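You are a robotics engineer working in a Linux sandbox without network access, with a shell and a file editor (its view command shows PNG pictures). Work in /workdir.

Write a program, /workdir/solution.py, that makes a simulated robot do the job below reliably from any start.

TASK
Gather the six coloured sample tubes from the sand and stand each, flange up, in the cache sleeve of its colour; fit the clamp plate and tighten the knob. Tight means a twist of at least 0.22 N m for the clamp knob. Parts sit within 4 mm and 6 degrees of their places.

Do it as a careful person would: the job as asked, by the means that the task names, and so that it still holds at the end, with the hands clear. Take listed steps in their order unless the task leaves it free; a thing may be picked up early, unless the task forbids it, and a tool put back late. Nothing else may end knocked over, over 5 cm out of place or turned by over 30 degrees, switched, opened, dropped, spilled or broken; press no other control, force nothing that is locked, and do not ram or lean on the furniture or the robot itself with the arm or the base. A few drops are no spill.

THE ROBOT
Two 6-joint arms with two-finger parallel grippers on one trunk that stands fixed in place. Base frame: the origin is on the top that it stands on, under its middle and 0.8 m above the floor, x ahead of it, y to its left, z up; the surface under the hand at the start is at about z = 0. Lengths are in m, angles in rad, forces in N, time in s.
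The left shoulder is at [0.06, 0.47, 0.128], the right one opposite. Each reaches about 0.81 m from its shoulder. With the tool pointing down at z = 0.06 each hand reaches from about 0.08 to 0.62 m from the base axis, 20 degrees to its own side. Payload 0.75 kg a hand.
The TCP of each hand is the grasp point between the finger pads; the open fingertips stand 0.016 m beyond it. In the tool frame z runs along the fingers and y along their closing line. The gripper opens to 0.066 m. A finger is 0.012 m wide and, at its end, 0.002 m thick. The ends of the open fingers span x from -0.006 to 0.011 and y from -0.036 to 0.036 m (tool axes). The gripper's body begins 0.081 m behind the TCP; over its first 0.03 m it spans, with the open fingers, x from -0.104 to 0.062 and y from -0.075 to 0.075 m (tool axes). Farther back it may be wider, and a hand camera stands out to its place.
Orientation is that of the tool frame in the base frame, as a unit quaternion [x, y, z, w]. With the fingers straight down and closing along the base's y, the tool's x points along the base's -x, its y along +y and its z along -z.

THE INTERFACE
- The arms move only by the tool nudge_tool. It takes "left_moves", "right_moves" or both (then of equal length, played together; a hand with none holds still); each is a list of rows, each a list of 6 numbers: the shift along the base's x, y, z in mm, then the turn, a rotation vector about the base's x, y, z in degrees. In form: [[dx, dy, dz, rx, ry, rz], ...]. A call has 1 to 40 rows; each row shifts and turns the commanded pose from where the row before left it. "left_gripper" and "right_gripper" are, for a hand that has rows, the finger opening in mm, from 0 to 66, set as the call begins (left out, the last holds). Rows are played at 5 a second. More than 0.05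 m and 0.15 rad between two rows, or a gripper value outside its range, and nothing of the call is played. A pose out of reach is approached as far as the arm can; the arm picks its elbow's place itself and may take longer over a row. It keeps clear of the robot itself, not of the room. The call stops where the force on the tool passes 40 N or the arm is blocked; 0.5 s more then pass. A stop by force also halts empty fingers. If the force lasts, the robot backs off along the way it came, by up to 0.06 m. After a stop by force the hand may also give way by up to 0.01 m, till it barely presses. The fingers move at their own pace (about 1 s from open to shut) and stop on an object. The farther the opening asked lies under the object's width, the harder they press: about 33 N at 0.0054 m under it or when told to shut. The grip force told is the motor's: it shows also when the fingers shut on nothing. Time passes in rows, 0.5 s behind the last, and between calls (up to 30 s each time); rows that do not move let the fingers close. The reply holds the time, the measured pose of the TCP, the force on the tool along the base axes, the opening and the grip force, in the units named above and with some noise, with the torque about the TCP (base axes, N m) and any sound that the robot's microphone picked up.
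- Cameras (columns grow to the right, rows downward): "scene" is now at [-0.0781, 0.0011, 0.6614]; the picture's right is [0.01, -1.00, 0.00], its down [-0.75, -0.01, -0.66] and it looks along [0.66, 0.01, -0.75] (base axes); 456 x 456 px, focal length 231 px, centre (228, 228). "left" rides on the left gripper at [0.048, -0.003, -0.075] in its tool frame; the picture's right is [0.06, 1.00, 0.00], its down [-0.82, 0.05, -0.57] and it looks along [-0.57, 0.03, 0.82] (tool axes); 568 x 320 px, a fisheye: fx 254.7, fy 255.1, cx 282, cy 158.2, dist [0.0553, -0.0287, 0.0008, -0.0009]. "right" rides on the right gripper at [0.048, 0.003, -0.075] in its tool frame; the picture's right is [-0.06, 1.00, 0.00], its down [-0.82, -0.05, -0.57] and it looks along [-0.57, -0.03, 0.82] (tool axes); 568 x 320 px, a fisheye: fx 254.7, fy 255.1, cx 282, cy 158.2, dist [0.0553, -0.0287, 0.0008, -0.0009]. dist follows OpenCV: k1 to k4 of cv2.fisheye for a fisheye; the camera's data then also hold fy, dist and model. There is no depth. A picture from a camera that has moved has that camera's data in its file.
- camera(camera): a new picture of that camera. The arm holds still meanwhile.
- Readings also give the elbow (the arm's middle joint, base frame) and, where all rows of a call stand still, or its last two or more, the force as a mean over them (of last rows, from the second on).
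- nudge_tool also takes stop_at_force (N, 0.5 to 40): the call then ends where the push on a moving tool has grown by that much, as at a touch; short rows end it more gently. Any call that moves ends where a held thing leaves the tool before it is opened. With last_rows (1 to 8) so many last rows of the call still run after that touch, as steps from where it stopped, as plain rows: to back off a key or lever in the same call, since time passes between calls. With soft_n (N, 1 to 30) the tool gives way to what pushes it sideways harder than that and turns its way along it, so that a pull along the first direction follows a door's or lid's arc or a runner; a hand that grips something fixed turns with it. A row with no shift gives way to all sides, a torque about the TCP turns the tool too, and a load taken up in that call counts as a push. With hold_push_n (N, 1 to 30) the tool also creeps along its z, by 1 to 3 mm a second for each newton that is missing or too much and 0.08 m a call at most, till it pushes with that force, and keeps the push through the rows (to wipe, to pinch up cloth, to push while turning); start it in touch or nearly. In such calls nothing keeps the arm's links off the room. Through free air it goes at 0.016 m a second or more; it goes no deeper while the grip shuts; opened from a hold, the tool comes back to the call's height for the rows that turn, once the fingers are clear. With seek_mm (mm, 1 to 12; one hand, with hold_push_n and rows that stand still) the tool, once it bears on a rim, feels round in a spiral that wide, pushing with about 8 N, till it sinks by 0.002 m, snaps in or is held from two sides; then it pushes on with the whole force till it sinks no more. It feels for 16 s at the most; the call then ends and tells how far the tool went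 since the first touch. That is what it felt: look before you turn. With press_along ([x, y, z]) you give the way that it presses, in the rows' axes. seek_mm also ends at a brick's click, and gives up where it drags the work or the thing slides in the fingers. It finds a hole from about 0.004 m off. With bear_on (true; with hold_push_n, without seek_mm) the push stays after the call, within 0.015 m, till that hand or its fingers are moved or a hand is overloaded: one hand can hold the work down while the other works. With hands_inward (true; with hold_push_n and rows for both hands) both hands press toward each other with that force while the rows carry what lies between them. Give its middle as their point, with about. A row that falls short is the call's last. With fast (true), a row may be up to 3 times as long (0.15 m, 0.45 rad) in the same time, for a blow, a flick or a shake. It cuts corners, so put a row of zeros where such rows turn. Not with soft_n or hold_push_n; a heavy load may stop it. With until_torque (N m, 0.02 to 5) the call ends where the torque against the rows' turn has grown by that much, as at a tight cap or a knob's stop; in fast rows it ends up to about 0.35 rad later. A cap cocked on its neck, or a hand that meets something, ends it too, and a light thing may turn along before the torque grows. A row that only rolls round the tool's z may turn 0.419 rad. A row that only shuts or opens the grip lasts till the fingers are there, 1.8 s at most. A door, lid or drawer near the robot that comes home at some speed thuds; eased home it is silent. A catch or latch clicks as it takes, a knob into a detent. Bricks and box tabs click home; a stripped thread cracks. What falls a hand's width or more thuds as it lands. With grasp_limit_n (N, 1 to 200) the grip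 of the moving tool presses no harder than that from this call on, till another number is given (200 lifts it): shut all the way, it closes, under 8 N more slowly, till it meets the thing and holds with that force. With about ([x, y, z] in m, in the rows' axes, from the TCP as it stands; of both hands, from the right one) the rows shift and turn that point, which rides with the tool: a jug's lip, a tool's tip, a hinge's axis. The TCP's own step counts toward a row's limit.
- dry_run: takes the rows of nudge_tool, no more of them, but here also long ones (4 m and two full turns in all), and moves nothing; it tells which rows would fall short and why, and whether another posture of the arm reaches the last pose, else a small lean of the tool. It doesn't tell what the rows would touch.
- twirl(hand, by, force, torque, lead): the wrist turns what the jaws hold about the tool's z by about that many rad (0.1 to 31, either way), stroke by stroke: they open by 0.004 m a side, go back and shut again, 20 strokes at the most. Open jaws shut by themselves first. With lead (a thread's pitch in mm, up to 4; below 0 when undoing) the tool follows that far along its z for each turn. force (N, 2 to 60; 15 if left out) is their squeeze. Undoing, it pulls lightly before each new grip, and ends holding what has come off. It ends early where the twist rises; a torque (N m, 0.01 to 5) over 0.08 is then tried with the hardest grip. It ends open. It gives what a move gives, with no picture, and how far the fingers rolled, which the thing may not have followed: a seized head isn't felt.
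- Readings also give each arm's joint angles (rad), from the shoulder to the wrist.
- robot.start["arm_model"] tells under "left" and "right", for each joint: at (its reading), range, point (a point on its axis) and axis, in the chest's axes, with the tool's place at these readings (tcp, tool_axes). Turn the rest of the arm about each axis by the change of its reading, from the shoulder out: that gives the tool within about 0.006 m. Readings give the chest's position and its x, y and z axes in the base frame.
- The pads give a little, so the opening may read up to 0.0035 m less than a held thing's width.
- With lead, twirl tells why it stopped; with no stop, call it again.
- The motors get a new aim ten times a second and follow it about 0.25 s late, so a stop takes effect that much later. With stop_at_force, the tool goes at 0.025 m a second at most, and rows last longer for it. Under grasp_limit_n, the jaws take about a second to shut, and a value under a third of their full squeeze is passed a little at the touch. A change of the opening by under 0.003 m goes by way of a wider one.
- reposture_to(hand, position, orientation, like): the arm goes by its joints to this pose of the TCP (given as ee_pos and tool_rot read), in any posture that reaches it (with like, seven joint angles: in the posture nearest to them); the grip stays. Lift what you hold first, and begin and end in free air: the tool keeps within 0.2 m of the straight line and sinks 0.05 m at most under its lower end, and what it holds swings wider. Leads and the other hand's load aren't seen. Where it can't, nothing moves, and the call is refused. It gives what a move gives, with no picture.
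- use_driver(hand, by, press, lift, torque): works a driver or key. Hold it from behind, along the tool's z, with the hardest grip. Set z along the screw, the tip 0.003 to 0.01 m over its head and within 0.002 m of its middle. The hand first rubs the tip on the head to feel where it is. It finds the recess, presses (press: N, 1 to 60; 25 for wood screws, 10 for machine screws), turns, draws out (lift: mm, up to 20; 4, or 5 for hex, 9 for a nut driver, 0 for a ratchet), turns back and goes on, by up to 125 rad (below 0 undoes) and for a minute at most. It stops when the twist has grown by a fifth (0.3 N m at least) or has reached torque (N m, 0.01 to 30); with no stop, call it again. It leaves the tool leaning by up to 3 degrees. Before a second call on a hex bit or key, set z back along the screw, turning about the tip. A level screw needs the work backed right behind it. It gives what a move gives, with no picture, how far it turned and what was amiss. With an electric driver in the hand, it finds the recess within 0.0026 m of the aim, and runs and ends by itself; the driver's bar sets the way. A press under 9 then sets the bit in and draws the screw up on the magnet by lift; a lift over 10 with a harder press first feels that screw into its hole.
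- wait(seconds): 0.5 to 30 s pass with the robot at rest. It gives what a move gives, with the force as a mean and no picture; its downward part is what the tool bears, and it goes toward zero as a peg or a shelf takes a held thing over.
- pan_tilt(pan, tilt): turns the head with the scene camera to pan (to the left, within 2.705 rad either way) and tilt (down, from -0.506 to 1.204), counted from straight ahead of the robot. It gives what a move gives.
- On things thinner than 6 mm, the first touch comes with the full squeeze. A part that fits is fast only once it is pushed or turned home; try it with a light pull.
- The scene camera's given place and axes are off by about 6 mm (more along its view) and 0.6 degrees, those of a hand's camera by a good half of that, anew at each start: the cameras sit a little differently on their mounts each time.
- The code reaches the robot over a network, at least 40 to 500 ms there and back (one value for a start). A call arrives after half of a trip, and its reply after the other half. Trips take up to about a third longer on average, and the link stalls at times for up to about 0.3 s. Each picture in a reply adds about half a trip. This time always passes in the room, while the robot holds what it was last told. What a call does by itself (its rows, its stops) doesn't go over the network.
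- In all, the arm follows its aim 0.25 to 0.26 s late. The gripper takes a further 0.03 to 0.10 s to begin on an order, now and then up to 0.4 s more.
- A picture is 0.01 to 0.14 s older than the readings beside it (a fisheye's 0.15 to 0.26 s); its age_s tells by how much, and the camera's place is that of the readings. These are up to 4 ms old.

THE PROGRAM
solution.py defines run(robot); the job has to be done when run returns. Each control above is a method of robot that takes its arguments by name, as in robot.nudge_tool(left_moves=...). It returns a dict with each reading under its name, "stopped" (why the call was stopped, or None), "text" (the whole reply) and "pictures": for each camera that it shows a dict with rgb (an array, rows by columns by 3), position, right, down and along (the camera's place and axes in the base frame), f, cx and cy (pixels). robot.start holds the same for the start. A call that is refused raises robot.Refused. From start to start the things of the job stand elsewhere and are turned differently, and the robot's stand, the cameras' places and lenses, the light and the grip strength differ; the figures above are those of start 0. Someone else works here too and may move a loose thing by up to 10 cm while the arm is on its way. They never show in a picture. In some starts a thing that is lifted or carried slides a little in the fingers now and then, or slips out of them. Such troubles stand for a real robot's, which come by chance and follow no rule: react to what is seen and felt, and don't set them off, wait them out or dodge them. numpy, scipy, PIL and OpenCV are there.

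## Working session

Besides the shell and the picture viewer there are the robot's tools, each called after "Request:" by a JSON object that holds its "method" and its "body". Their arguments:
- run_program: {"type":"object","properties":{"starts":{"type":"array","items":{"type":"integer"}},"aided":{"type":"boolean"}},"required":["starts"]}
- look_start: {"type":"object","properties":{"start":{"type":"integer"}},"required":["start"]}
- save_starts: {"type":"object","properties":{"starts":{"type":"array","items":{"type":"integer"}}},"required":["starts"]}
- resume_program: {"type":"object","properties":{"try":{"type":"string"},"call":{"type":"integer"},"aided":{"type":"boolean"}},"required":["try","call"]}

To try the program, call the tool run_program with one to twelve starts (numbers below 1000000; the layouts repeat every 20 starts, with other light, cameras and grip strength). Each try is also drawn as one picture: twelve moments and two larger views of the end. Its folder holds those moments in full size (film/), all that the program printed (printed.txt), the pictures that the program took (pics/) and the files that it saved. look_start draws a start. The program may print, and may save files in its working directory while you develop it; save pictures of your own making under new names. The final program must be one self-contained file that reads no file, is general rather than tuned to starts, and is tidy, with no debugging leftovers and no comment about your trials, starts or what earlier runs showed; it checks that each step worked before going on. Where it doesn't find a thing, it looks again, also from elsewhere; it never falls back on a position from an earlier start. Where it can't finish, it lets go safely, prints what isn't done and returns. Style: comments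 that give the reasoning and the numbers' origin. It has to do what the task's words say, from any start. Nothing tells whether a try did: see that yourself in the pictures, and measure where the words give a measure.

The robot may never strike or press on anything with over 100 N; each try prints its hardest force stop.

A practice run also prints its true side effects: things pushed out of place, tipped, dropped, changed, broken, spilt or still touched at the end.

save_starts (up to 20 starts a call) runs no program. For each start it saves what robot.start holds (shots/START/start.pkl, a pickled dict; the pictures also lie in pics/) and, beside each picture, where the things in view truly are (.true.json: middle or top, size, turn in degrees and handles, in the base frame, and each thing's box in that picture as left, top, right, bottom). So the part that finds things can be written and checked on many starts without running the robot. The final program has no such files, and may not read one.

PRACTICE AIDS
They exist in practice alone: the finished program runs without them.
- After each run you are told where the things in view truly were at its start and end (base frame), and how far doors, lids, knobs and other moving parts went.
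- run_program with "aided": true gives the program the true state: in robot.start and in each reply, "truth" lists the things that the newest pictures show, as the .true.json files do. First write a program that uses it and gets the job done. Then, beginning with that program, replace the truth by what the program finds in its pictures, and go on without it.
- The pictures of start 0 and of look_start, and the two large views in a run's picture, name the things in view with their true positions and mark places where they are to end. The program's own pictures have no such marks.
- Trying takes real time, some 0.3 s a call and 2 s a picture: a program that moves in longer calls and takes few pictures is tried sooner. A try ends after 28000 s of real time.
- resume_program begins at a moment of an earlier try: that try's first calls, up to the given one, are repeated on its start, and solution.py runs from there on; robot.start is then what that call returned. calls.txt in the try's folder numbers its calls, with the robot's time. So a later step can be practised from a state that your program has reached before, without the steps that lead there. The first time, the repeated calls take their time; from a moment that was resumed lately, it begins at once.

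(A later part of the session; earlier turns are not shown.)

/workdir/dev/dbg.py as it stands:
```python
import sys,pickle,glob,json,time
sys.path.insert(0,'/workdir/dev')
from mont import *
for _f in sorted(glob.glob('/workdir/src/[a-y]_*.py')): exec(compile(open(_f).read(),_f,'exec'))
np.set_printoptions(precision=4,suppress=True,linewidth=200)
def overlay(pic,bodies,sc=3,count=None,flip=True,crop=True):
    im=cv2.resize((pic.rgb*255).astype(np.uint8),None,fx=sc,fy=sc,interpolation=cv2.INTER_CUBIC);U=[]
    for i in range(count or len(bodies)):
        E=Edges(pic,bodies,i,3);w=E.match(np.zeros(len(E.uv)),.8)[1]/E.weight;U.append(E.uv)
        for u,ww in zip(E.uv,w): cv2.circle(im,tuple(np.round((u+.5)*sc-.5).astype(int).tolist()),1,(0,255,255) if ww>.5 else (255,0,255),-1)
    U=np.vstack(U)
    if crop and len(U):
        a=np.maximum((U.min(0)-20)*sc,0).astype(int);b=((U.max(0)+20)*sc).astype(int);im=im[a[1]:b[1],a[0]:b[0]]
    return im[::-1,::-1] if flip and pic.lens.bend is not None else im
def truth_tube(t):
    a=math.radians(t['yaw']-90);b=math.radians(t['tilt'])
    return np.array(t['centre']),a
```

```bash
cd /workdir && cat src/g_hands.py src/f_sight.py
```

```text
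# ---------------------------------------------------------------- taking, watching and letting go

BACK, LIFT = 60 * MM, 60 * MM  # the straight stretches before and after a grasp
WIDTHS = {**{c: 27 * MM for c in COLOURS}, "plate": 32 * MM, "knob": 40 * MM}  # across the part that is gripped


def in_jaws(grip):
    """The pose of a round thing in the tool frame, its x axis toward the fingertips."""
    return frame(grip[:3, 2], UP, grip[:3, 3])


class Hands(Sight):
    def way_out(self, name, T):
        """The shifts by which a thing at T is lifted. A tube is first drawn out of the sleeves or from under the plate."""
        if name in COLOURS and abs(T[2, 2]) > 0.7:
            return [shift(*MOUTH * np.sign(T[2, 2]) * T[:3, 2])]
        if name in COLOURS and "plate" in self.things:
            away = min(landmarks(name, T) - self.things["plate"][:3, 3], key=np.linalg.norm)
            short = 0.1 - np.linalg.norm(away[:2])  # the plate's radius and the flange's, and 5 mm more
            if short > 0 > away[2]:
                aside = short * (unit(away * (1, 1, 0)) + 0.2 * UP)
                return [shift(*aside), shift(*aside + LIFT * UP)]
        return [shift(z=LIFT)]

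    def merit(self, arm, poses, opening, balls):
        """1 and a little more for tool poses with 12 mm of room and 0.15 rad of range to spare, 0 for none."""
        angles = [solve(arm.hand, T) for T in poses]
        if any(q is None for q in angles):
            return 0.0
        # The sand's level is well known, so half of that room is enough over it.
        room = min(self.room(arm.hand, q, opening, balls, sand=2) for q in angles) / (12 * MM)
        spare = min(leeway(q) for q in angles) / 0.15
        return max(0.0, min(room, spare, 1) * (1 + 0.05 * min(room, 1.5) + 0.05 * min(spare, 3)))

    def grasp_merit(self, arm, name, T, hold, balls):
        """Merit of a grasp on a thing at T, best with the jaws closing level, and the opening to go there with."""
        tool = T @ hold
        poses = [tool, tool @ shift(z=-BACK)] + [lift @ tool for lift in self.way_out(name, T)]
        level = 1 - 0.3 * abs(tool[2, 1])
        return max((share * level * self.merit(arm, poses, WIDTHS[name] + more, balls), WIDTHS[name] + more)
                   for more, share in ((18 * MM, 1), (12 * MM, 0.8)))

    def around(self, name):
        """Obstacles to a grasp. The fingertips pass close over what the thing rests on, so that counts as lower."""
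        balls = self.obstacles([name])
        balls[balls[:, 2] + balls[:, 3] < lowest(name, self.things[name]) + 8 * MM, 2] -= 8 * MM
        return balls

    def holds(self, arm, name):
        # The pads give by up to 3.5 mm, and a tube is 20 mm thick away from its collars.
        return -0.013 < arm.width - WIDTHS[name] < 0.004

    def aim_at(self, arm, name, hold):
        """Look again at a thing, which may have been moved: tool pose and opening for the grasp."""
        before = self.things[name]
        share, T = self.find(self.picture(arm), name, before)
        if share < FAIR or apart(name, T, before) > 15 * MM:
            if share > SURE:
                self.found(name, T)
            else:
                self.lose(name, T if share > FAIR else before)
            raise Trouble(f"the {name} is not where it was")
        self.things[name] = T = frame(T[:3, 2], before[:3, 0], T[:3, 3])
        merit, opening = self.grasp_merit(arm, name, T, hold, self.around(name))
        if not merit:
            raise Trouble(f"no room to grasp the {name}")
        return T @ hold, opening

    def take(self, arm, name, hold):
        """Pick a thing up with the tool at the pose hold in its frame."""
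        start = solve(arm.hand, self.things[name] @ hold @ shift(z=-BACK), 0.1)
        self.travel(arm, start, OPEN)
        try:
            for back in (0.035, 0):
                T, opening = self.aim_at(arm, name, hold)
                T = T @ shift(z=-back)
                if arm.glide(T, 0.3, opening=opening) or arm.settle(T, 2 * MM, tries=2) > 6 * MM:
                    self.lose(name, self.things[name])
                    raise Trouble(f"the hand was held up on its way to the {name}")
            arm.jaws(0)
            if not self.holds(arm, name):
                arm.jaws(opening)
                self.lose(name, self.things[name])
                raise Trouble(f"the jaws missed the {name}")
        except Trouble:
            arm.glide(tool_at(arm.hand, start), free=False)
            raise
        # Closing, the jaws bring the thing's axis into their middle plane.
        thing = self.things.pop(name)
        grip = inverse(arm.tool) @ thing
        grip[1, 2:] = 0
        arm.load, arm.grip = name, in_jaws(grip)
        for lift in self.way_out(name, thing):
            arm.glide(lift @ T, 0.35)
        self.watch(arm, arm)

    def check_load(self, arm):
        if not self.holds(arm, arm.load):
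            raise Trouble(f"the {arm.load} slipped out of the fingers")

    def station(self, arm, points, postures):
        """Bring the other hand's camera to watch points, clear of the postures that arm is going to take."""
        watcher, options = self.other(arm), []
        balls = np.vstack([self.obstacles()] + [self.balls_of(arm, q) + (0, 0, 0, 0.015) for q in (arm.q, *postures)])
        for seen, q, camera in self.vantages(watcher, points, balls, 0.025, (0.19, 0.24, 0.3), (25, 40, 55, 70)):
            way = points.mean(0) - camera[:3, 3]
            # A thing can slide only across the jaws' closing line, which shows best when looking along that line.
            score = 3 * seen + 0.7 * abs(unit(way) @ arm.tool[:3, 1]) - 3 * np.linalg.norm(way)
            options.append((score - 0.2 * np.linalg.norm((q - watcher.q) * LEVER), q, camera))
        if not options:
            raise Trouble("no place to watch from")
        options = sorted(options, key=lambda o: -o[0])[:25]
        bodies = self.bodies(arm.load)
        best = max(options, key=lambda o: o[0] + 2 * View(watcher.lens, o[2], []).sees(points, bodies, 0.025).mean())
        self.travel(watcher, best[1], OPEN)

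    def watch(self, arm, watcher):
        """Measure with watcher's camera how arm's load sits in the jaws; the other hand sees it against the cache."""
        self.check_load(arm)
        picture = self.picture(watcher)
        camera, tool, shape, others = picture.camera, arm.tool, SHAPES[arm.load], self.bodies(arm.load)
        # The calibrated arms are good to 1.5 mm and 0.3 degrees; in the jaws' plane the load is freer.
        count, doubt = (1, 0.01) if watcher is arm else (2, 1)
        spread = np.r_[[doubt * 1.5 * MM] * 3, [doubt * 0.3 * DEG] * 3, np.array([8, 1.5, 8]) * MM, np.array([0.7, 6, 0.7]) * DEG]

        def fitted(grip):
            return Fit(picture, lambda x: (camera @ small(x[:6]), [(shape, tool @ small(x[6:]) @ grip), *others]), spread, count)

        # It may have slid along its axis or swung about the pads, too far for the fit to find from the old grip.
        grips = np.array([pose(turn((0, swing * DEG, 0))) @ arm.grip @ shift(z=slide * MM)
                          for swing in sorted(range(-75, 76, 5), key=abs) for slide in (0, -7, 7, -15, 15, -25, 25)])
        slid = grips[Cover(picture, shape, others)(tool @ grips).argmax()]
        fit = max(fitted(arm.grip), fitted(slid), key=lambda f: f.found[0])
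        if min(fit.share[1:], default=1) < FAIR:
            raise Trouble("the cache is not where it was")
        seen = fit.share[0] > FAIR and fit.found[0] > 30
        if seen:
            arm.grip = in_jaws(inverse(tool) @ fit.bodies[0][1])
        return seen

    def release(self, arm, T):
        """Let go of the load, which then rests at T, and draw the hand off by the roomiest way."""
        name, arm.load = arm.load, None
        self.things[name] = T
        tool, balls = arm.tool, self.obstacles()
        back, options = -tool[:3, 2], [(-1, OPEN, [None])]
        openings = {min(arm.width + more, OPEN) for more in (0.02, 0.028, OPEN)}
        for opening, way in itertools.product(sorted(openings, reverse=True), (back, back * (1, 1, 0), UP)):
            path = line(arm.hand, tool, shift(*BACK * unit(way)) @ tool) if np.linalg.norm(way) > 0.3 else None
            if path:
                rooms = [min(self.room(arm.hand, q, opening, balls, sand=2), 0.02) for q in path]
                options.append((min(rooms) + 0.5 * np.mean(rooms) + 0.5 * rooms[-1], opening, path))
        _, opening, path = max(options, key=lambda o: o[0])
        arm.jaws(opening)
        arm.follow(path, 0.4)

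    def lay(self, arm, spot):
        """Lay the load down at spot; a look has to find it there."""
        name = arm.load
        self.travel(arm, solve(arm.hand, shift(z=LIFT) @ spot @ inverse(arm.grip), 0.1))
        self.watch(arm, arm)
        T = spot @ inverse(arm.grip)
        arm.glide(shift(z=0.02) @ T)
        arm.settle(shift(z=0.02) @ T, 2 * MM, tries=2)
        self.check_load(arm)
        arm.glide(shift(z=-1 * MM) @ T, 0.15, free=False)
        self.release(arm, spot)
        share, T = self.find(self.picture(arm), name, spot)
        if share > FAIR and apart(name, T, spot) < 15 * MM:
            self.things[name] = T
        else:
            self.lose(name, spot)


# ---------------------------------------------------------------- looking

# Shares of an outline that find their edge. A shape in the wrong place or the wrong way round gets under half,
# so GOOD tells a thing apart and SURE ends the search. FAIR does for a thing that is known to be about there
# and may lie in the hand's shadow.
FAIR, GOOD, SURE = 0.35, 0.52, 0.6
# Standard deviations of the calibration's unknowns, after the task's figures: the joints' zero errors
# (the roll has most of the 2 to 6 degrees), the camera's mount (3 mm, 0.35 degrees), the cache's pose.
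ARM_SPREAD = np.r_[np.array([1, 1, 1, 1.5, 1.5, 6]) * DEG, [3 * MM] * 3, [0.35 * DEG] * 3]
CACHE_SPREAD = np.array([0.03, 0.03, 0.5 * MM, 0.1 * DEG, 0.1 * DEG, 0.1])
# The same for fitting a pose: of the cache on its feet, of a thing at rest on a known level, and in any attitude.
STANDING = [0.01, 0.01, 1e-5, 1e-5, 1e-5, 0.1]
RESTING = [0.01, 0.01, 1 * MM, 0.01, 0.01, 0.08]
LEANING = [0.01, 0.01, 0.01, 0.15, 0.15, 0.15]
CACHE_MARKS = np.array([at + z * UP for at in SLEEVES.values() for z in (0.04, 0.14, 0.14)] + [0.22 * UP])


class Sight(Cell):
    def __init__(self, robot):
        super().__init__(robot)
        self.head = told_pose(self.link.reply["pictures"]["scene"])
        self.sightings = []  # per picture of the cache: arm, its readings, the camera in the cache's frame, weight
        self.eyes = collections.defaultdict(list)  # the places from which each thing has been looked for

    def pieces(self, arm, q, opening):
        """What may stand in the view of an arm's camera: its own fingers and the other gripper."""
        other = self.other(arm)
        return gripper(tool_at(arm.hand, q), opening)[:2] + gripper(other.tool, other.width)

    def picture(self, arm):
        data = self.link.call("camera", camera=arm.hand)["pictures"][arm.hand]
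        return Picture(data, arm.tool @ arm.mount, self.pieces(arm, arm.q, arm.width))

    def overview(self):
        """The head camera's picture, with the empty hands out of the way."""
        for arm in self.arms:
            if not arm.load:
                self.park(arm)
        data = self.link.call("camera", camera="scene")["pictures"]["scene"]
        return Picture(data, self.head, [p for arm in self.arms for p in gripper(arm.tool, arm.width)])

    def vantages(self, arm, points, balls, clear, ranges, pitches, rolls=(0,), bodies=()):
        """Postures that aim the camera at the points: (share of them seen, angles, camera pose)."""
        middle, found = points.mean(0), []
        bearing = math.atan2(*(middle - shoulder(arm.hand))[1::-1])
        # The fingers leave free the picture's middle and, more widely, the part beyond their tips.
        for far, pitch, swing, roll, rise in itertools.product(ranges, pitches, range(-60, 61, 15), rolls, (0, 20)):
            T = aimed(bearing + swing * DEG, pitch * DEG) @ spin(roll * DEG)
            camera = T @ arm.mount
            T[:3, 3] = middle - apply(camera, far * np.array([0, -math.sin(rise * DEG), math.cos(rise * DEG)]))
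            q = solve(arm.hand, T, -0.05)
            if q is not None and self.room(arm.hand, q, OPEN, balls, sand=0.5) > clear:
                view = View(arm.lens, T @ arm.mount, self.pieces(arm, q, OPEN))
                found.append((view.sees(points, bodies).mean(), q, view.camera))
        return found

    def calibrate(self):
        """Find the cache, and the arms' errors from six different looks at it with each hand."""
        picture = self.overview()
        guess = spot_cache(picture)
        if guess is None:
            raise Trouble("the cache is not in view")
        self.cache = fit_thing(picture, CACHE, guess, STANDING, reaches=(4, 3, 2)).bodies[0][1]
        for arm in self.arms:
            # Until they are found, keep high over all that may lie about, and 45 mm off the cache.
            options = [q for seen, q, _ in self.vantages(arm, apply(self.cache, CACHE_MARKS), self.obstacles(), 0.045,
                                                         (0.22, 0.3), (35, 55, 75, 95), (-50, 0, 50))
                       if seen > 0.85 and self.room(arm.hand, q, OPEN, np.zeros((0, 4))) > 0.079
                       and tool_at(arm.hand, q)[2, 3] > 0.15]
            taken = []
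            while len(taken) < 6:
                if not options:
                    raise Trouble(f"the {arm.hand} camera does not find the cache")
                novelty = [min(np.linalg.norm(q - p) for p in taken or [arm.q]) for q in options]
                q = options.pop(np.argmax(novelty) if taken else np.argmin(novelty))
                self.travel(arm, q, OPEN)
                if self.sight_cache(arm, self.picture(arm), first=not taken):
                    taken.append(q)
            self.park(arm)
        self.head = fit_camera(picture, self.head, [(CACHE, self.cache)], (6 * MM, 0.6 * DEG), (6, 4, 3, 2)).camera

    def sight_cache(self, arm, picture, first=False):
        """Add a picture of the cache to the calibration; returns whether the cache was found in it."""
        bodies, camera, fits = self.bodies(), picture.camera, []
        for roll in (0, -7, 7) if first else (0,):
            picture.look_from(camera @ inverse(arm.mount) @ spin(roll * DEG) @ arm.mount)
            swing_onto(picture, bodies[:1])
            fits.append(fit_camera(picture, picture.camera, bodies, (0.015, 4 * DEG)))
        fit = max(fits, key=lambda f: f.share[0])
        fit = fit_camera(picture, fit.camera, bodies, (0.015, 4 * DEG), (4, 3))
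        if fit.share[0] < GOOD or fit.found[0] < 100:
            return False
        # Constant errors describe an arm to about 0.5 mm and 0.1 degrees only.
        weight = np.linalg.cholesky(np.linalg.inv(fit.covariance + np.diag(np.repeat([0.5 * MM, 0.1 * DEG], 3) ** 2))).T
        self.sightings.append((arm, arm.q - arm.zero, inverse(self.cache) @ fit.camera, weight))
        level = shift(*self.cache[:2, 3]) @ spin(math.atan2(self.cache[1, 0], self.cache[0, 0]))
        spread = np.r_[ARM_SPREAD, ARM_SPREAD, CACHE_SPREAD]

        def errors(x):
            own = dict(zip(self.arms, (x * spread)[:24].reshape(2, 12)))
            cache, rows = level @ small((x * spread)[24:]), [x]
            for a, angles, seen, w in self.sightings:
                off = inverse(cache @ seen) @ tool_at(a.hand, angles + own[a][:6]) @ a.told_mount @ small(own[a][6:])
                rows.append(w @ np.r_[off[:3, 3], rotvec(off[:3, :3])])
            return np.concatenate(rows)

        x = least_squares(errors, np.zeros(30), loss="soft_l1", f_scale=2.5).x * spread
        for a, own in zip(self.arms, x[:24].reshape(2, 12)):
            a.zero, a.mount = own[:6], a.told_mount @ small(own[6:])
        self.cache = level @ small(x[24:])
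        return True

    def look_at(self, name, points, ranges, dip):
        """A picture of a thing's points from the free hand that sees them best, looking down by about dip, or None."""
        options = []
        for arm in self.arms:
            other = self.other(arm)
            balls = np.vstack([self.obstacles()] + ([self.balls_of(other) + (0, 0, 0, 0.01)] if other.load else []))
            for seen, q, camera in () if arm.load else self.vantages(arm, points, balls, 0.035, ranges, (50, 70, 90, 110),
                                                                     (-60, 0, 60), self.bodies(name)[name == "cache":]):
                way = points.mean(0) - camera[:3, 3]
                # A look from where an earlier one was taken adds little.
                stale = sum(math.exp(-np.linalg.norm(camera[:3, 3] - eye) / 0.08) for eye in self.eyes[name])
                options.append((2 * seen - 2 * np.linalg.norm(way) - 0.5 * abs(unit(way)[2] + math.sin(dip)) - 0.5 * stale
                                - 0.15 * np.linalg.norm((q - arm.q) * LEVER), arm, q, camera))
        if not options:
            return None
        _, arm, q, camera = max(options, key=lambda o: o[0])
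        self.eyes[name].append(camera[:3, 3])
        self.travel(arm, q, OPEN)
        return self.picture(arm)

    def follow_cache(self):
        """See whether the cache has been pushed, by the head camera and then from close by; returns how far."""
        def refit(picture, guesses, good_to, reaches):
            fit = max((fit_thing(picture, CACHE, T, STANDING, self.bodies()[1:], reaches) for T in guesses if T is not None),
                      key=lambda f: f.share[0])
            if fit.share[0] > GOOD and fit.found[0] > 40 and away(fit.bodies[0][1]) > good_to:
                self.move_cache(fit.bodies[0][1])

        def away(T):
            return np.linalg.norm(apply(T, CACHE_MARKS) - apply(self.cache, CACHE_MARKS), axis=1).max()

        before, picture = self.cache, self.overview()
        refit(picture, [self.cache, spot_cache(picture)], 10 * MM, (4, 3, 2))
        picture = self.look_at("cache", apply(self.cache, CACHE_MARKS), (0.22, 0.3), 30 * DEG)
        if picture:
            refit(picture, [self.cache], 3 * MM, (10, 6, 3, 3))
        return away(before)

    def knob_fits(self, middles):
        """Whether the knob can have its middle at these points: not in the cache's base, nor over 0.3 m from it."""
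        at = apply(inverse(self.cache), middles)
        return (distance(at, BASE_BALLS) > 8 * MM) & (np.hypot(at[..., 0], at[..., 1]) < 0.3)

    def guesses(self, picture, name, count):
        """Rough poses at which a picture may show a thing at rest."""
        others = self.bodies(name)
        if name in COLOURS:
            return spot_tube(Plan(picture, 18 * MM, others), name, count)
        if name == "plate":
            return [T for z in (0, STOWED["plate"][2, 3]) for T in spot_plate(Plan(picture, z, others), count)]
        middles = apply(self.cache, np.mgrid[-0.3:0.3:0.005, -0.3:0.3:0.005, 0.1:0.4:0.2].reshape(3, -1).T)
        middles[:, 2] = self.level(middles) + KNOB.middle[2]
        middles = np.unique(middles[self.knob_fits(middles) & picture.sees(middles, others)].round(4), axis=0)
        return [shift(*at - KNOB.middle) for at in spot_knob(picture, middles, count)]

    def find(self, picture, name, hint):
        """The best fit of a thing in a picture, tried first at the pose hint: its share and the pose."""
        others, shape = self.bodies(name), KNOB_FACES if name == "knob" else SHAPES[name]

        def fitted(guess, spread):
            if picture.sees(landmarks(name, guess), others).mean() < 0.3:
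                return 0, guess
            fit = fit_thing(picture, shape, guess, spread, others, (14, 8, 4, 3) if name == "knob" else (8, 5, 3, 3))
            T, least = fit.bodies[0][1], 30
            share = fit.share[0] - 0.05 * (spread is LEANING)  # more freedom fits better anyway
            if name == "knob":  # on the sand its outline also finds edges in shadows and among pebbles
                middle = apply(T, shape.middle)
                doubt = ramp(blackness(picture, middle[None])[0], 0.4, 0.1) * (middle[2] < FLOOR)
                share = (share - 0.15 * doubt) * self.knob_fits(middle)
            elif name == "plate":  # only its hub tells which way up it is, and it does not turn over in a short fall
                share *= T[2, 2] > 0
            elif self.in_place(name, T) is not None:  # little but grey shows of a tube in its sleeve
                share, least = share + 0.1, 15
            return (share, T) if share > 0 and fit.found[0] > least and lowest(name, T) > -5 * MM else (0, guess)

        def best(guesses, spread):
            return max((fitted(guess, spread) for guess in guesses), key=lambda f: f[0], default=(0, hint))

        def attitudes(T):
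            """The knob looks alike whichever way it lies, so each way is tried."""
            middle = apply(T, shape.middle)
            return [shift(z=self.level(middle)) @ way for way in resting(name, *middle[:2])] if name == "knob" else [T]

        fits = [best(attitudes(hint) + [self.cache @ shift(*PLACES[name] + THREAD * UP * (name == "knob"))], RESTING)]
        if fits[0][0] < SURE:
            fits.append(best([way for T in self.guesses(picture, name, 2) for way in attitudes(T)], RESTING))
        if max(f[0] for f in fits) < SURE and name != "knob":
            fits.append(best(Cover(picture, shape, others).hunt(self.random, self.cache[:3, 3], 5), LEANING))
        return max(fits + [fitted(T, LEANING) for _, T in fits], key=lambda f: f[0])

    def hints(self, name, overview):
        """Places to look for a thing at: where it was last or is stowed, where the head camera suggests, all over."""
        if name in self.lost:
            yield self.lost[name]
        if name in STOWED:
            yield self.cache @ STOWED[name]
        hints = self.guesses(overview or self.overview(), name, 3)[::2 if name in COLOURS else 1]
        yield from [T for T in hints if abs(T[1, 3] - self.cache[1, 3]) < 0.45][:4]
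        yield self.cache @ shift(*PLACES[name])
        for y, x in itertools.product((0.15, -0.15, 0, 0.3, -0.3), (-0.17, 0, 0.15)):
            yield resting(name, *self.cache[:2, 3] + (x, y))[0]

    def locate(self, name, overview=None):
        """Find a thing in a close picture that is aimed at it."""
        for hint in self.hints(name, overview):
            for _ in range(3):
                middle = apply(hint, SHAPES[name].middle)
                # The small knob is looked at from close by. It, and what is high on the cache, show best from aside.
                picture = self.look_at(name, landmarks(name, hint), (0.16, 0.23, 0.32) if name == "knob" else (0.24, 0.3, 0.38),
                                       (40 if name == "knob" or middle[2] > 0.1 else 90) * DEG)
                share, hint = self.find(picture, name, hint) if picture else (0, hint)
                if share > GOOD and np.linalg.norm(apply(hint, SHAPES[name].middle) - middle) < 0.03:
                    return self.found(name, hint)
                if share < (FAIR + GOOD) / 2:
                    break
        raise Trouble(f"the {name} was not found")

    def in_place(self, name, T):
        """The pose in its place that a thing seen at T has, or None. Beside its place it would be 25 mm off."""
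        place = self.cache @ shift(*PLACES[name])
        place = place @ shift(z=np.clip(T[2, 3] - place[2, 3], 0, THREAD * (name == "knob")))
        return place if apart(name, T, place) < 8 * MM else None

    def found(self, name, T):
        self.lost.pop(name, None)
        place = self.in_place(name, T)
        self.things[name] = T if place is None else place
        if place is not None:
            self.done.add(name)

    def lose(self, name, T):
        """Forget a thing's pose; it is to be looked for near T."""
        self.things.pop(name, None)
        self.done.discard(name)
        self.lost[name] = T
```

```bash
cd /workdir && cat dev/debug.py dev/t8.py dev/x0.py build.sh dev/fake.py; ls runs | tail -15; ls runs/024_start29
```

```text
# ======== DEV ONLY
import pickle, time as _time, os
np.set_printoptions(precision=4, suppress=True, linewidth=200)
LOG = []; EVENTS = []; NCALL = [0]; JOB = [None]
def P(*a):
    j = JOB[0]
    with open('dbg.txt', 'a') as f: print(f"[{NCALL[0]} {j.link.reply['clock'] if j else 0:.0f}s cpu{_time.process_time():.0f}]", *a, file=f)
def mm(v): return np.round(np.asarray(v) * 1000, 1)
TRUTH = {}
_call = Link.call
def call(self, name, **k):
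    NCALL[0] += 1
    r = _call(self, name, **k)
    for t in r.get('truth') or []: TRUTH[t['name']] = t
    LOG.append((name, k, {a: b for a, b in r.items() if a != 'pictures'}))
    if r.get('stopped'): P('STOPPED', name, r['stopped'], r['text'][:300])
    if 'sound' in r.get('text', '').lower() or 'short' in r.get('text', '').lower(): P('TEXT', [l for l in r['text'].split('\n') if 'sound' in l.lower() or 'short' in l.lower()])
    if name == 'camera': LASTPIC[0] = (NCALL[0], r['pictures'][k['camera']])
    return r
LASTPIC = [None]
Link.call = call
_follow = Arm.follow
def follow(self, path, *a, **k):
    q0 = self.q
    r = _follow(self, path, *a, **k)
    T = tool_at(self.hand, path[-1])
    P(' follow', self.hand, 'to', mm(T[:3, 3]).round(), 'd', ((path[-1] - q0) * 1000).round().astype(int), 'e', ((self.q - path[-1]) * 1000).round().astype(int), 'mm', mm(self.tool[:3, 3] - T[:3, 3]), 'w', mm(self.width), 'F', self.reading('ft_force'), 'M', self.reading('torque'), 'sag', (self.sag*1000).round().astype(int))
    return r
Arm.follow = follow
def state(job):
    return dict(cache=job.cache, things=dict(job.things), head=job.head, extra={k: v for k, v in job.__dict__.items() if k in ('done', 'beds', 'lost', 'eyes', 'turns', 'twist')},
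                sightings=[(job.arms.index(s[0]),) + tuple(s[1:]) for s in job.sightings],
                arms=[{k: v for k, v in a.__dict__.items() if k not in ('link', 'lens')} for a in job.arms])
def restore(job, s):
    job.cache, job.things, job.head = s['cache'], dict(s['things']), s['head']; job.__dict__.update(s['extra'])
    if job.beds and len(job.beds[0]) == 3: job.beds = [lying(*b) for b in job.beds]
    job.sightings = [(job.arms[x[0]],) + tuple(x[1:]) for x in s['sightings']]
    for a, d in zip(job.arms, s['arms']): a.__dict__.update(d)
def checkpoint(job, tag=''):
    pickle.dump(state(job), open(f'state_{NCALL[0]}.pkl', 'wb')); P('checkpoint', NCALL[0], tag)
def _wrap_pic(fn):
    def w(self, *a):
        p = fn(self, *a); n, data = LASTPIC[0]
        pickle.dump(dict(data=data, camera=p.camera, state=state(self), reply={k: v for k, v in self.link.reply.items() if k != 'pictures'}, truth=dict(TRUTH), arm=a[0].hand if a else None), open(f'pic_{n}.pkl', 'wb'))
        p.n = n
        return p
    return w
Sight.picture = _wrap_pic(Sight.picture); Sight.overview = _wrap_pic(Sight.overview)
def truth_err(name, T):
    t = TRUTH.get(name + ' sample tube') or TRUTH.get('clamp ' + name)
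    if not t: return ''
    return f"truth off {mm(apply(T, (t['size'][2] / 2) * UP) - t['centre'])} tilt {t['tilt']} yaw {t['yaw']}"
_sc = Sight.sight_cache
def sight_cache(self, arm, picture, **k):
    r = _sc(self, arm, picture, **k)
    P('sight_cache', arm.hand, r, 'zero', np.degrees(arm.zero).round(2), 'mount', mm((inverse(arm.told_mount) @ arm.mount)[:3, 3]), 'cache', mm(self.cache[:3, 3]), np.degrees(rotvec(self.cache[:3, :3])).round(2))
    if r:
        a, ang, seen, w = self.sightings[-1]; off = inverse(self.cache @ seen) @ arm.tool @ arm.mount
        P('   resid', mm(off[:3, 3]), np.degrees(rotvec(off[:3, :3])).round(2), 'whit', (w @ np.r_[off[:3, 3], rotvec(off[:3, :3])]).round(1))
    return r
Sight.sight_cache = sight_cache
_fit = Fit.__init__
FITS = []
def fit_init(self, *a, **k):
    _fit(self, *a, **k); FITS.append((np.round(self.share, 2).tolist(), np.round(self.found).tolist()))
Fit.__init__ = fit_init
_cf = Sight.find
def find(self, picture, name, *a):
    FITS.clear(); share, T = _cf(self, picture, name, *a)
    P('find', picture.n, name, round(share, 2), 'at', mm(apply(T, SHAPES[name].middle)).round(), 'lean', round(lean(T) / DEG), truth_err(name, T), len(FITS), [(f[0][0], int(f[1][0])) for f in sorted(FITS, reverse=True)[:4]])
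    return share, T
Sight.find = find
_fc = Sight.follow_cache
def follow_cache(self):
    FITS.clear(); r = _fc(self); P('follow_cache', mm(r), FITS); return r
Sight.follow_cache = follow_cache
def save_log(): pickle.dump(LOG, open('log.pkl', 'wb'))
import glob as _glob, traceback
def resumed(robot, cls, run, n, start):
    class R:
        def __getattr__(s, k): return getattr(robot, k)
    r = R(); r.start = pickle.load(open(f'/workdir/shots/{start}/start.pkl', 'rb'))
    j = JOB[0] = cls(r); d = _glob.glob(f'/workdir/runs/{run}*')[0]
    if os.path.exists(f'{d}/state_{n}.pkl'): restore(j, pickle.load(open(f'{d}/state_{n}.pkl', 'rb')))
    else: restore(j, pickle.load(open(f'{d}/pic_{n}.pkl', 'rb'))['state'])
    NCALL[0] = n
    j.link.reply = robot.start
    if 'left_joint angles' not in robot.start: j.link.reply = pickle.load(open(f'{d}/pic_{n}.pkl', 'rb'))['reply']
    return j
_watch = Hands.watch
def watch(self, arm, *a, **k):
    FITS.clear(); g0 = arm.grip; T0 = arm.tool @ g0
    try: return _watch(self, arm, *a, **k)
    finally:
        if arm.load:
            d = arm.grip @ inverse(g0); T = arm.tool @ arm.grip
            P('watch', a[0].hand, arm.load, FITS, 'grip change', mm(d[:3, 3]), np.degrees(rotvec(d[:3, :3])).round(1), 'origin in cache', mm((inverse(self.cache) @ T)[:3, 3]), 'lean', round(lean(T) / DEG, 1), truth_err(arm.load, T))
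Hands.watch = watch
def _trace(cls, name):
    fn = getattr(cls, name)
    def w(self, *a, **k):
        P('>>', name, [getattr(x, 'hand', x) for x in a if isinstance(x, (str, Arm, float, int))])
        return fn(self, *a, **k)
    setattr(cls, name, w)
for _n in ('take', 'release', 'station', 'lay'): _trace(Hands, _n)
_trace(Tubes, 'stand'); _trace(Planner, 'fetch'); _trace(Sight, 'locate')
_jaws = Arm.jaws
def jaws(self, o):
    _jaws(self, o); P(' jaws', self.hand, mm(o), '->', mm(self.width), self.reading('grip_force'))
Arm.jaws = jaws

_leave = Tubes.leave
def leave(self, arm, T, w):
    FITS.clear(); name = arm.load
    try: return _leave(self, arm, T, w)
    finally: P('leave', name, name in self.done, FITS, truth_err(name, T))
Tubes.leave = leave
def _cp(name):
    fn = getattr(Job, name)
    def w(self):
        checkpoint(self, f'{name} done {len(self.done)}'); return fn(self)
    setattr(Job, name, w)
_cp('step'); _cp('take_stock'); _cp('finish')
_Tinit = Trouble.__init__
def _ti(self, *a): _Tinit(self, *a); P('TROUBLE', *a)
Trouble.__init__ = _ti
def tr(name='knob'):
    t = TRUTH.get('clamp ' + name)
    return f"{name} {mm(t['centre'])} tilt {t['tilt']} yaw {t['yaw']}" if t else ''
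_sp = Clamp.sight_post
def sight_post(self, arm):
    FITS.clear(); r = _sp(self, arm)
    K = arm.tool @ arm.grip if arm.load else self.things['knob']
    P('sight_post', r, FITS, 'cache', mm(self.cache[:2, 3]), 'knob', mm((inverse(self.cache) @ K)[:3, 3]), tr(), tr('plate')); return r
Clamp.sight_post = sight_post
_h = Tubes.in_line
def in_line(self, arm):
    r = _h(self, arm); P('in_line', arm.load, mm(r), tr(arm.load)); return r
Tubes.in_line = in_line
for _n in ('fit', 'tighten'): _trace(Clamp, _n)
_st = Clamp.stroke
def stroke(self, arm, hold, yaws, twists, close):
    n = len(twists)
    try: return _st(self, arm, hold, yaws, twists, close)
    finally: P('stroke', arm.hand, round(yaws[0] / DEG), round(yaws[-1] / DEG), close, 'median', np.median(twists).round(2), (np.array(twists[n:]) * 100).round().astype(int).tolist(), tr()); checkpoint(self, 'stroke')
Clamp.stroke = stroke
_run = run
def run(robot):
    global Job
    class J(Job):
        def __init__(s, r): super().__init__(r); JOB[0] = s
    Job0, Job = Job, J
    try: _run(robot)
    finally: save_log(); Job = Job0
exec(open('fake.py').read())
BRACE=np.array([0,0.115,FLOOR])
for k in (0,1,2):
    j=world(k,Job)
    for n in SHAPES: j.things[n]=j.seat(n);j.done.add(n)
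    balls=j.obstacles()
    for arm in j.arms:
        opts=[]
        for _,hold in ROUND_HOLDS:
            opts+=[(hold,list(y)) for fine,y in itertools.groupby(np.arange(180,-180,-5)*DEG,lambda yaw:j.place_merit(arm,'knob',yaw,hold,balls)>.7) if fine]
        hold,yaws=max(opts,key=lambda o:len(o[1]));o=j.other(arm)
        B=np.vstack([balls]+[arm_balls(arm.hand,solve(arm.hand,j.seat('knob',None,y)@hold),.058)+(0,0,0,.015) for y in yaws[::4]+yaws[-1:]])
        R=[]
        for az,pitch,roll in itertools.product(YAWS[::2],(60,70,80),(0,90,180,270)):
            T=j.cache@aimed(az,pitch*DEG,BRACE)@spin(roll*DEG)@shift(z=-.016)
            R.append((round(j.merit(o,[shift(z=.02)@T,shift(z=.06)@T],0,B)*math.sin(pitch*DEG),2),round(az/DEG),pitch,roll))
        print(k,arm.hand,round(-math.asin(hold[2,2])/DEG),yaws[0]/DEG,yaws[-1]/DEG,sorted(R)[::-1][:4])

#!/bin/bash
# usage: build.sh            -> final solution;  build.sh dev/x.py -> with debug hooks and that run()
cd /workdir
if [ -z "$1" ]; then cat src/[0-9a-z]_*.py > solution.py; else cat src/[0-9a-z]_*.py dev/debug.py "$@" > solution.py; fi
python -m pyflakes solution.py 2>/dev/null | head; python -c "import ast;ast.parse(open('solution.py').read())"; wc -l solution.py
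exec(open('/workdir/dev/dbg.py').read())
class FR:
    Refused=ValueError
    def __init__(s,k): s.start=pickle.load(open(f'/workdir/shots/{k}/start.pkl','rb'))
def world(k,cls):
    j=cls(FR(k));tr={t['name']:t for t in json.load(open(f'/workdir/shots/{k}/pics/000_scene.true.json'))['things']}
    p=tr['clamp plate']['centre'];j.cache=shift(p[0],p[1]-.1675)
    for n in STOWED: j.things[n]=j.cache@STOWED[n]
    for c in COLOURS:
        m,yaw=truth_tube(tr[c+' sample tube']);j.things[c]=lying(m[0],m[1],yaw)
    j.beds=[j.things[c] for c in COLOURS]
    return j
023_start5
023_start7
023_start9
024_start20
024_start21
024_start22
024_start23
024_start24
024_start25
024_start26
024_start27
024_start28
024_start29
024_start30
024_start33
calls.txt
dbg.txt
film
film.png
log.pkl
pic_1001.pkl
pic_1003.pkl
pic_1005.pkl
pic_1007.pkl
pic_1011.pkl
pic_1013.pkl
pic_1015.pkl
pic_1017.pkl
pic_1019.pkl
pic_102.pkl
pic_1021.pkl
pic_1023.pkl
pic_1025.pkl
pic_1027.pkl
pic_1030.pkl
pic_1032.pkl
pic_1035.pkl
pic_1037.pkl
pic_1039.pkl
pic_1042.pkl
pic_1045.pkl
pic_1047.pkl
pic_1049.pkl
pic_1051.pkl
pic_1053.pkl
pic_1055.pkl
pic_1057.pkl
pic_1059.pkl
pic_106.pkl
pic_1061.pkl
pic_1063.pkl
pic_1065.pkl
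pic_1069.pkl
pic_1071.pkl
pic_1073.pkl
pic_1075.pkl
pic_1078.pkl
pic_1097.pkl
pic_11.pkl
pic_114.pkl
pic_118.pkl
pic_120.pkl
pic_123.pkl
pic_128.pkl
pic_13.pkl
pic_132.pkl
pic_139.pkl
pic_143.pkl
pic_145.pkl
pic_147.pkl
pic_15.pkl
pic_151.pkl
pic_154.pkl
pic_159.pkl
pic_161.pkl
pic_163.pkl
pic_166.pkl
pic_17.pkl
pic_172.pkl
pic_176.pkl
pic_180.pkl
pic_184.pkl
pic_186.pkl
pic_188.pkl
pic_193.pkl
pic_195.pkl
pic_20.pkl
pic_200.pkl
pic_203.pkl
pic_206.pkl
pic_211.pkl
pic_215.pkl
pic_22.pkl
pic_220.pkl
pic_224.pkl
pic_227.pkl
pic_229.pkl
pic_231.pkl
pic_234.pkl
pic_238.pkl
pic_24.pkl
pic_241.pkl
pic_247.pkl
pic_249.pkl
pic_252.pkl
pic_254.pkl
pic_256.pkl
pic_26.pkl
pic_260.pkl
pic_262.pkl
pic_264.pkl
pic_269.pkl
pic_271.pkl
pic_274.pkl
pic_278.pkl
pic_28.pkl
pic_290.pkl
pic_30.pkl
pic_301.pkl
pic_313.pkl
pic_32.pkl
pic_324.pkl
pic_334.pkl
pic_34.pkl
pic_345.pkl
pic_355.pkl
pic_36.pkl
pic_365.pkl
pic_375.pkl
pic_38.pkl
pic_385.pkl
pic_395.pkl
pic_405.pkl
pic_41.pkl
pic_415.pkl
pic_425.pkl
pic_43.pkl
pic_435.pkl
pic_445.pkl
pic_45.pkl
pic_47.pkl
pic_476.pkl
pic_49.pkl
pic_5.pkl
pic_507.pkl
pic_52.pkl
pic_539.pkl
pic_55.pkl
pic_572.pkl
pic_573.pkl
pic_577.pkl
pic_579.pkl
pic_581.pkl
pic_583.pkl
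pic_585.pkl
pic_587.pkl
pic_59.pkl
pic_591.pkl
pic_593.pkl
pic_595.pkl
pic_597.pkl
pic_600.pkl
pic_602.pkl
pic_604.pkl
pic_606.pkl
pic_608.pkl
pic_610.pkl
pic_612.pkl
pic_615.pkl
pic_617.pkl
pic_619.pkl
pic_621.pkl
pic_623.pkl
pic_625.pkl
pic_627.pkl
pic_629.pkl
pic_63.pkl
pic_631.pkl
pic_633.pkl
pic_636.pkl
pic_638.pkl
pic_640.pkl
pic_642.pkl
pic_644.pkl
pic_648.pkl
pic_650.pkl
pic_652.pkl
pic_654.pkl
pic_656.pkl
pic_658.pkl
pic_661.pkl
pic_663.pkl
pic_665.pkl
pic_667.pkl
pic_669.pkl
pic_671.pkl
pic_675.pkl
pic_677.pkl
pic_679.pkl
pic_68.pkl
pic_681.pkl
pic_683.pkl
pic_686.pkl
pic_688.pkl
pic_690.pkl
pic_692.pkl
pic_694.pkl
pic_697.pkl
pic_699.pkl
pic_7.pkl
pic_701.pkl
pic_703.pkl
pic_705.pkl
pic_707.pkl
pic_709.pkl
pic_711.pkl
pic_713.pkl
pic_715.pkl
pic_717.pkl
pic_719.pkl
pic_72.pkl
pic_721.pkl
pic_725.pkl
pic_727.pkl
pic_729.pkl
pic_731.pkl
pic_733.pkl
pic_736.pkl
pic_738.pkl
pic_74.pkl
pic_740.pkl
pic_742.pkl
pic_744.pkl
pic_746.pkl
pic_750.pkl
pic_752.pkl
pic_754.pkl
pic_756.pkl
pic_758.pkl
pic_760.pkl
pic_762.pkl
pic_764.pkl
pic_767.pkl
pic_769.pkl
pic_77.pkl
pic_771.pkl
pic_773.pkl
pic_775.pkl
pic_777.pkl
pic_782.pkl
pic_784.pkl
pic_786.pkl
pic_789.pkl
pic_791.pkl
pic_793.pkl
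pic_795.pkl
pic_799.pkl
pic_801.pkl
pic_803.pkl
pic_805.pkl
pic_807.pkl
pic_81.pkl
pic_810.pkl
pic_812.pkl
pic_814.pkl
pic_816.pkl
pic_818.pkl
pic_820.pkl
pic_823.pkl
pic_825.pkl
pic_827.pkl
pic_829.pkl
pic_831.pkl
pic_833.pkl
pic_837.pkl
pic_839.pkl
pic_84.pkl
pic_841.pkl
pic_843.pkl
pic_845.pkl
pic_847.pkl
pic_849.pkl
pic_853.pkl
pic_855.pkl
pic_857.pkl
pic_859.pkl
pic_861.pkl
pic_863.pkl
pic_866.pkl
pic_868.pkl
pic_870.pkl
pic_872.pkl
pic_874.pkl
pic_876.pkl
pic_878.pkl
pic_880.pkl
pic_882.pkl
pic_884.pkl
pic_887.pkl
pic_889.pkl
pic_89.pkl
pic_891.pkl
pic_893.pkl
pic_895.pkl
pic_897.pkl
pic_899.pkl
pic_9.pkl
pic_901.pkl
pic_903.pkl
pic_905.pkl
pic_907.pkl
pic_909.pkl
pic_911.pkl
pic_913.pkl
pic_915.pkl
pic_917.pkl
pic_919.pkl
pic_921.pkl
pic_923.pkl
pic_925.pkl
pic_927.pkl
pic_929.pkl
pic_93.pkl
pic_931.pkl
pic_933.pkl
pic_935.pkl
pic_937.pkl
pic_939.pkl
pic_941.pkl
pic_943.pkl
pic_946.pkl
pic_948.pkl
pic_95.pkl
pic_950.pkl
pic_952.pkl
pic_954.pkl
pic_956.pkl
pic_959.pkl
pic_961.pkl
pic_964.pkl
pic_966.pkl
pic_968.pkl
pic_970.pkl
pic_972.pkl
pic_974.pkl
pic_976.pkl
pic_978.pkl
pic_98.pkl
pic_982.pkl
pic_984.pkl
pic_986.pkl
pic_988.pkl
pic_990.pkl
pic_992.pkl
pic_994.pkl
pic_997.pkl
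pic_999.pkl
pics
printed.txt
solution.py
state_1005.pkl
state_1008.pkl
state_1013.pkl
state_1025.pkl
state_1028.pkl
state_1032.pkl
state_1063.pkl
state_1066.pkl
state_1071.pkl
state_1075.pkl
state_1096.pkl
state_1099.pkl
state_118.pkl
state_143.pkl
state_159.pkl
state_161.pkl
state_184.pkl
state_200.pkl
state_224.pkl
state_252.pkl
state_274.pkl
state_289.pkl
state_300.pkl
state_312.pkl
state_323.pkl
state_333.pkl
state_344.pkl
state_354.pkl
state_364.pkl
state_374.pkl
state_384.pkl
state_394.pkl
state_404.pkl
state_414.pkl
state_424.pkl
state_434.pkl
state_444.pkl
state_475.pkl
state_49.pkl
state_506.pkl
state_538.pkl
state_571.pkl
state_575.pkl
state_579.pkl
state_585.pkl
state_588.pkl
state_593.pkl
state_595.pkl
state_598.pkl
state_602.pkl
state_642.pkl
state_645.pkl
state_650.pkl
state_669.pkl
state_672.pkl
state_677.pkl
state_681.pkl
state_684.pkl
state_688.pkl
state_719.pkl
state_72.pkl
state_722.pkl
state_727.pkl
state_744.pkl
state_747.pkl
state_752.pkl
state_778.pkl
state_784.pkl
state_786.pkl
state_791.pkl
state_793.pkl
state_796.pkl
state_801.pkl
state_805.pkl
state_808.pkl
state_812.pkl
state_831.pkl
state_834.pkl
state_839.pkl
state_847.pkl
state_850.pkl
state_855.pkl
state_93.pkl
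state_943.pkl
state_948.pkl
state_976.pkl
state_979.pkl
state_984.pkl
```

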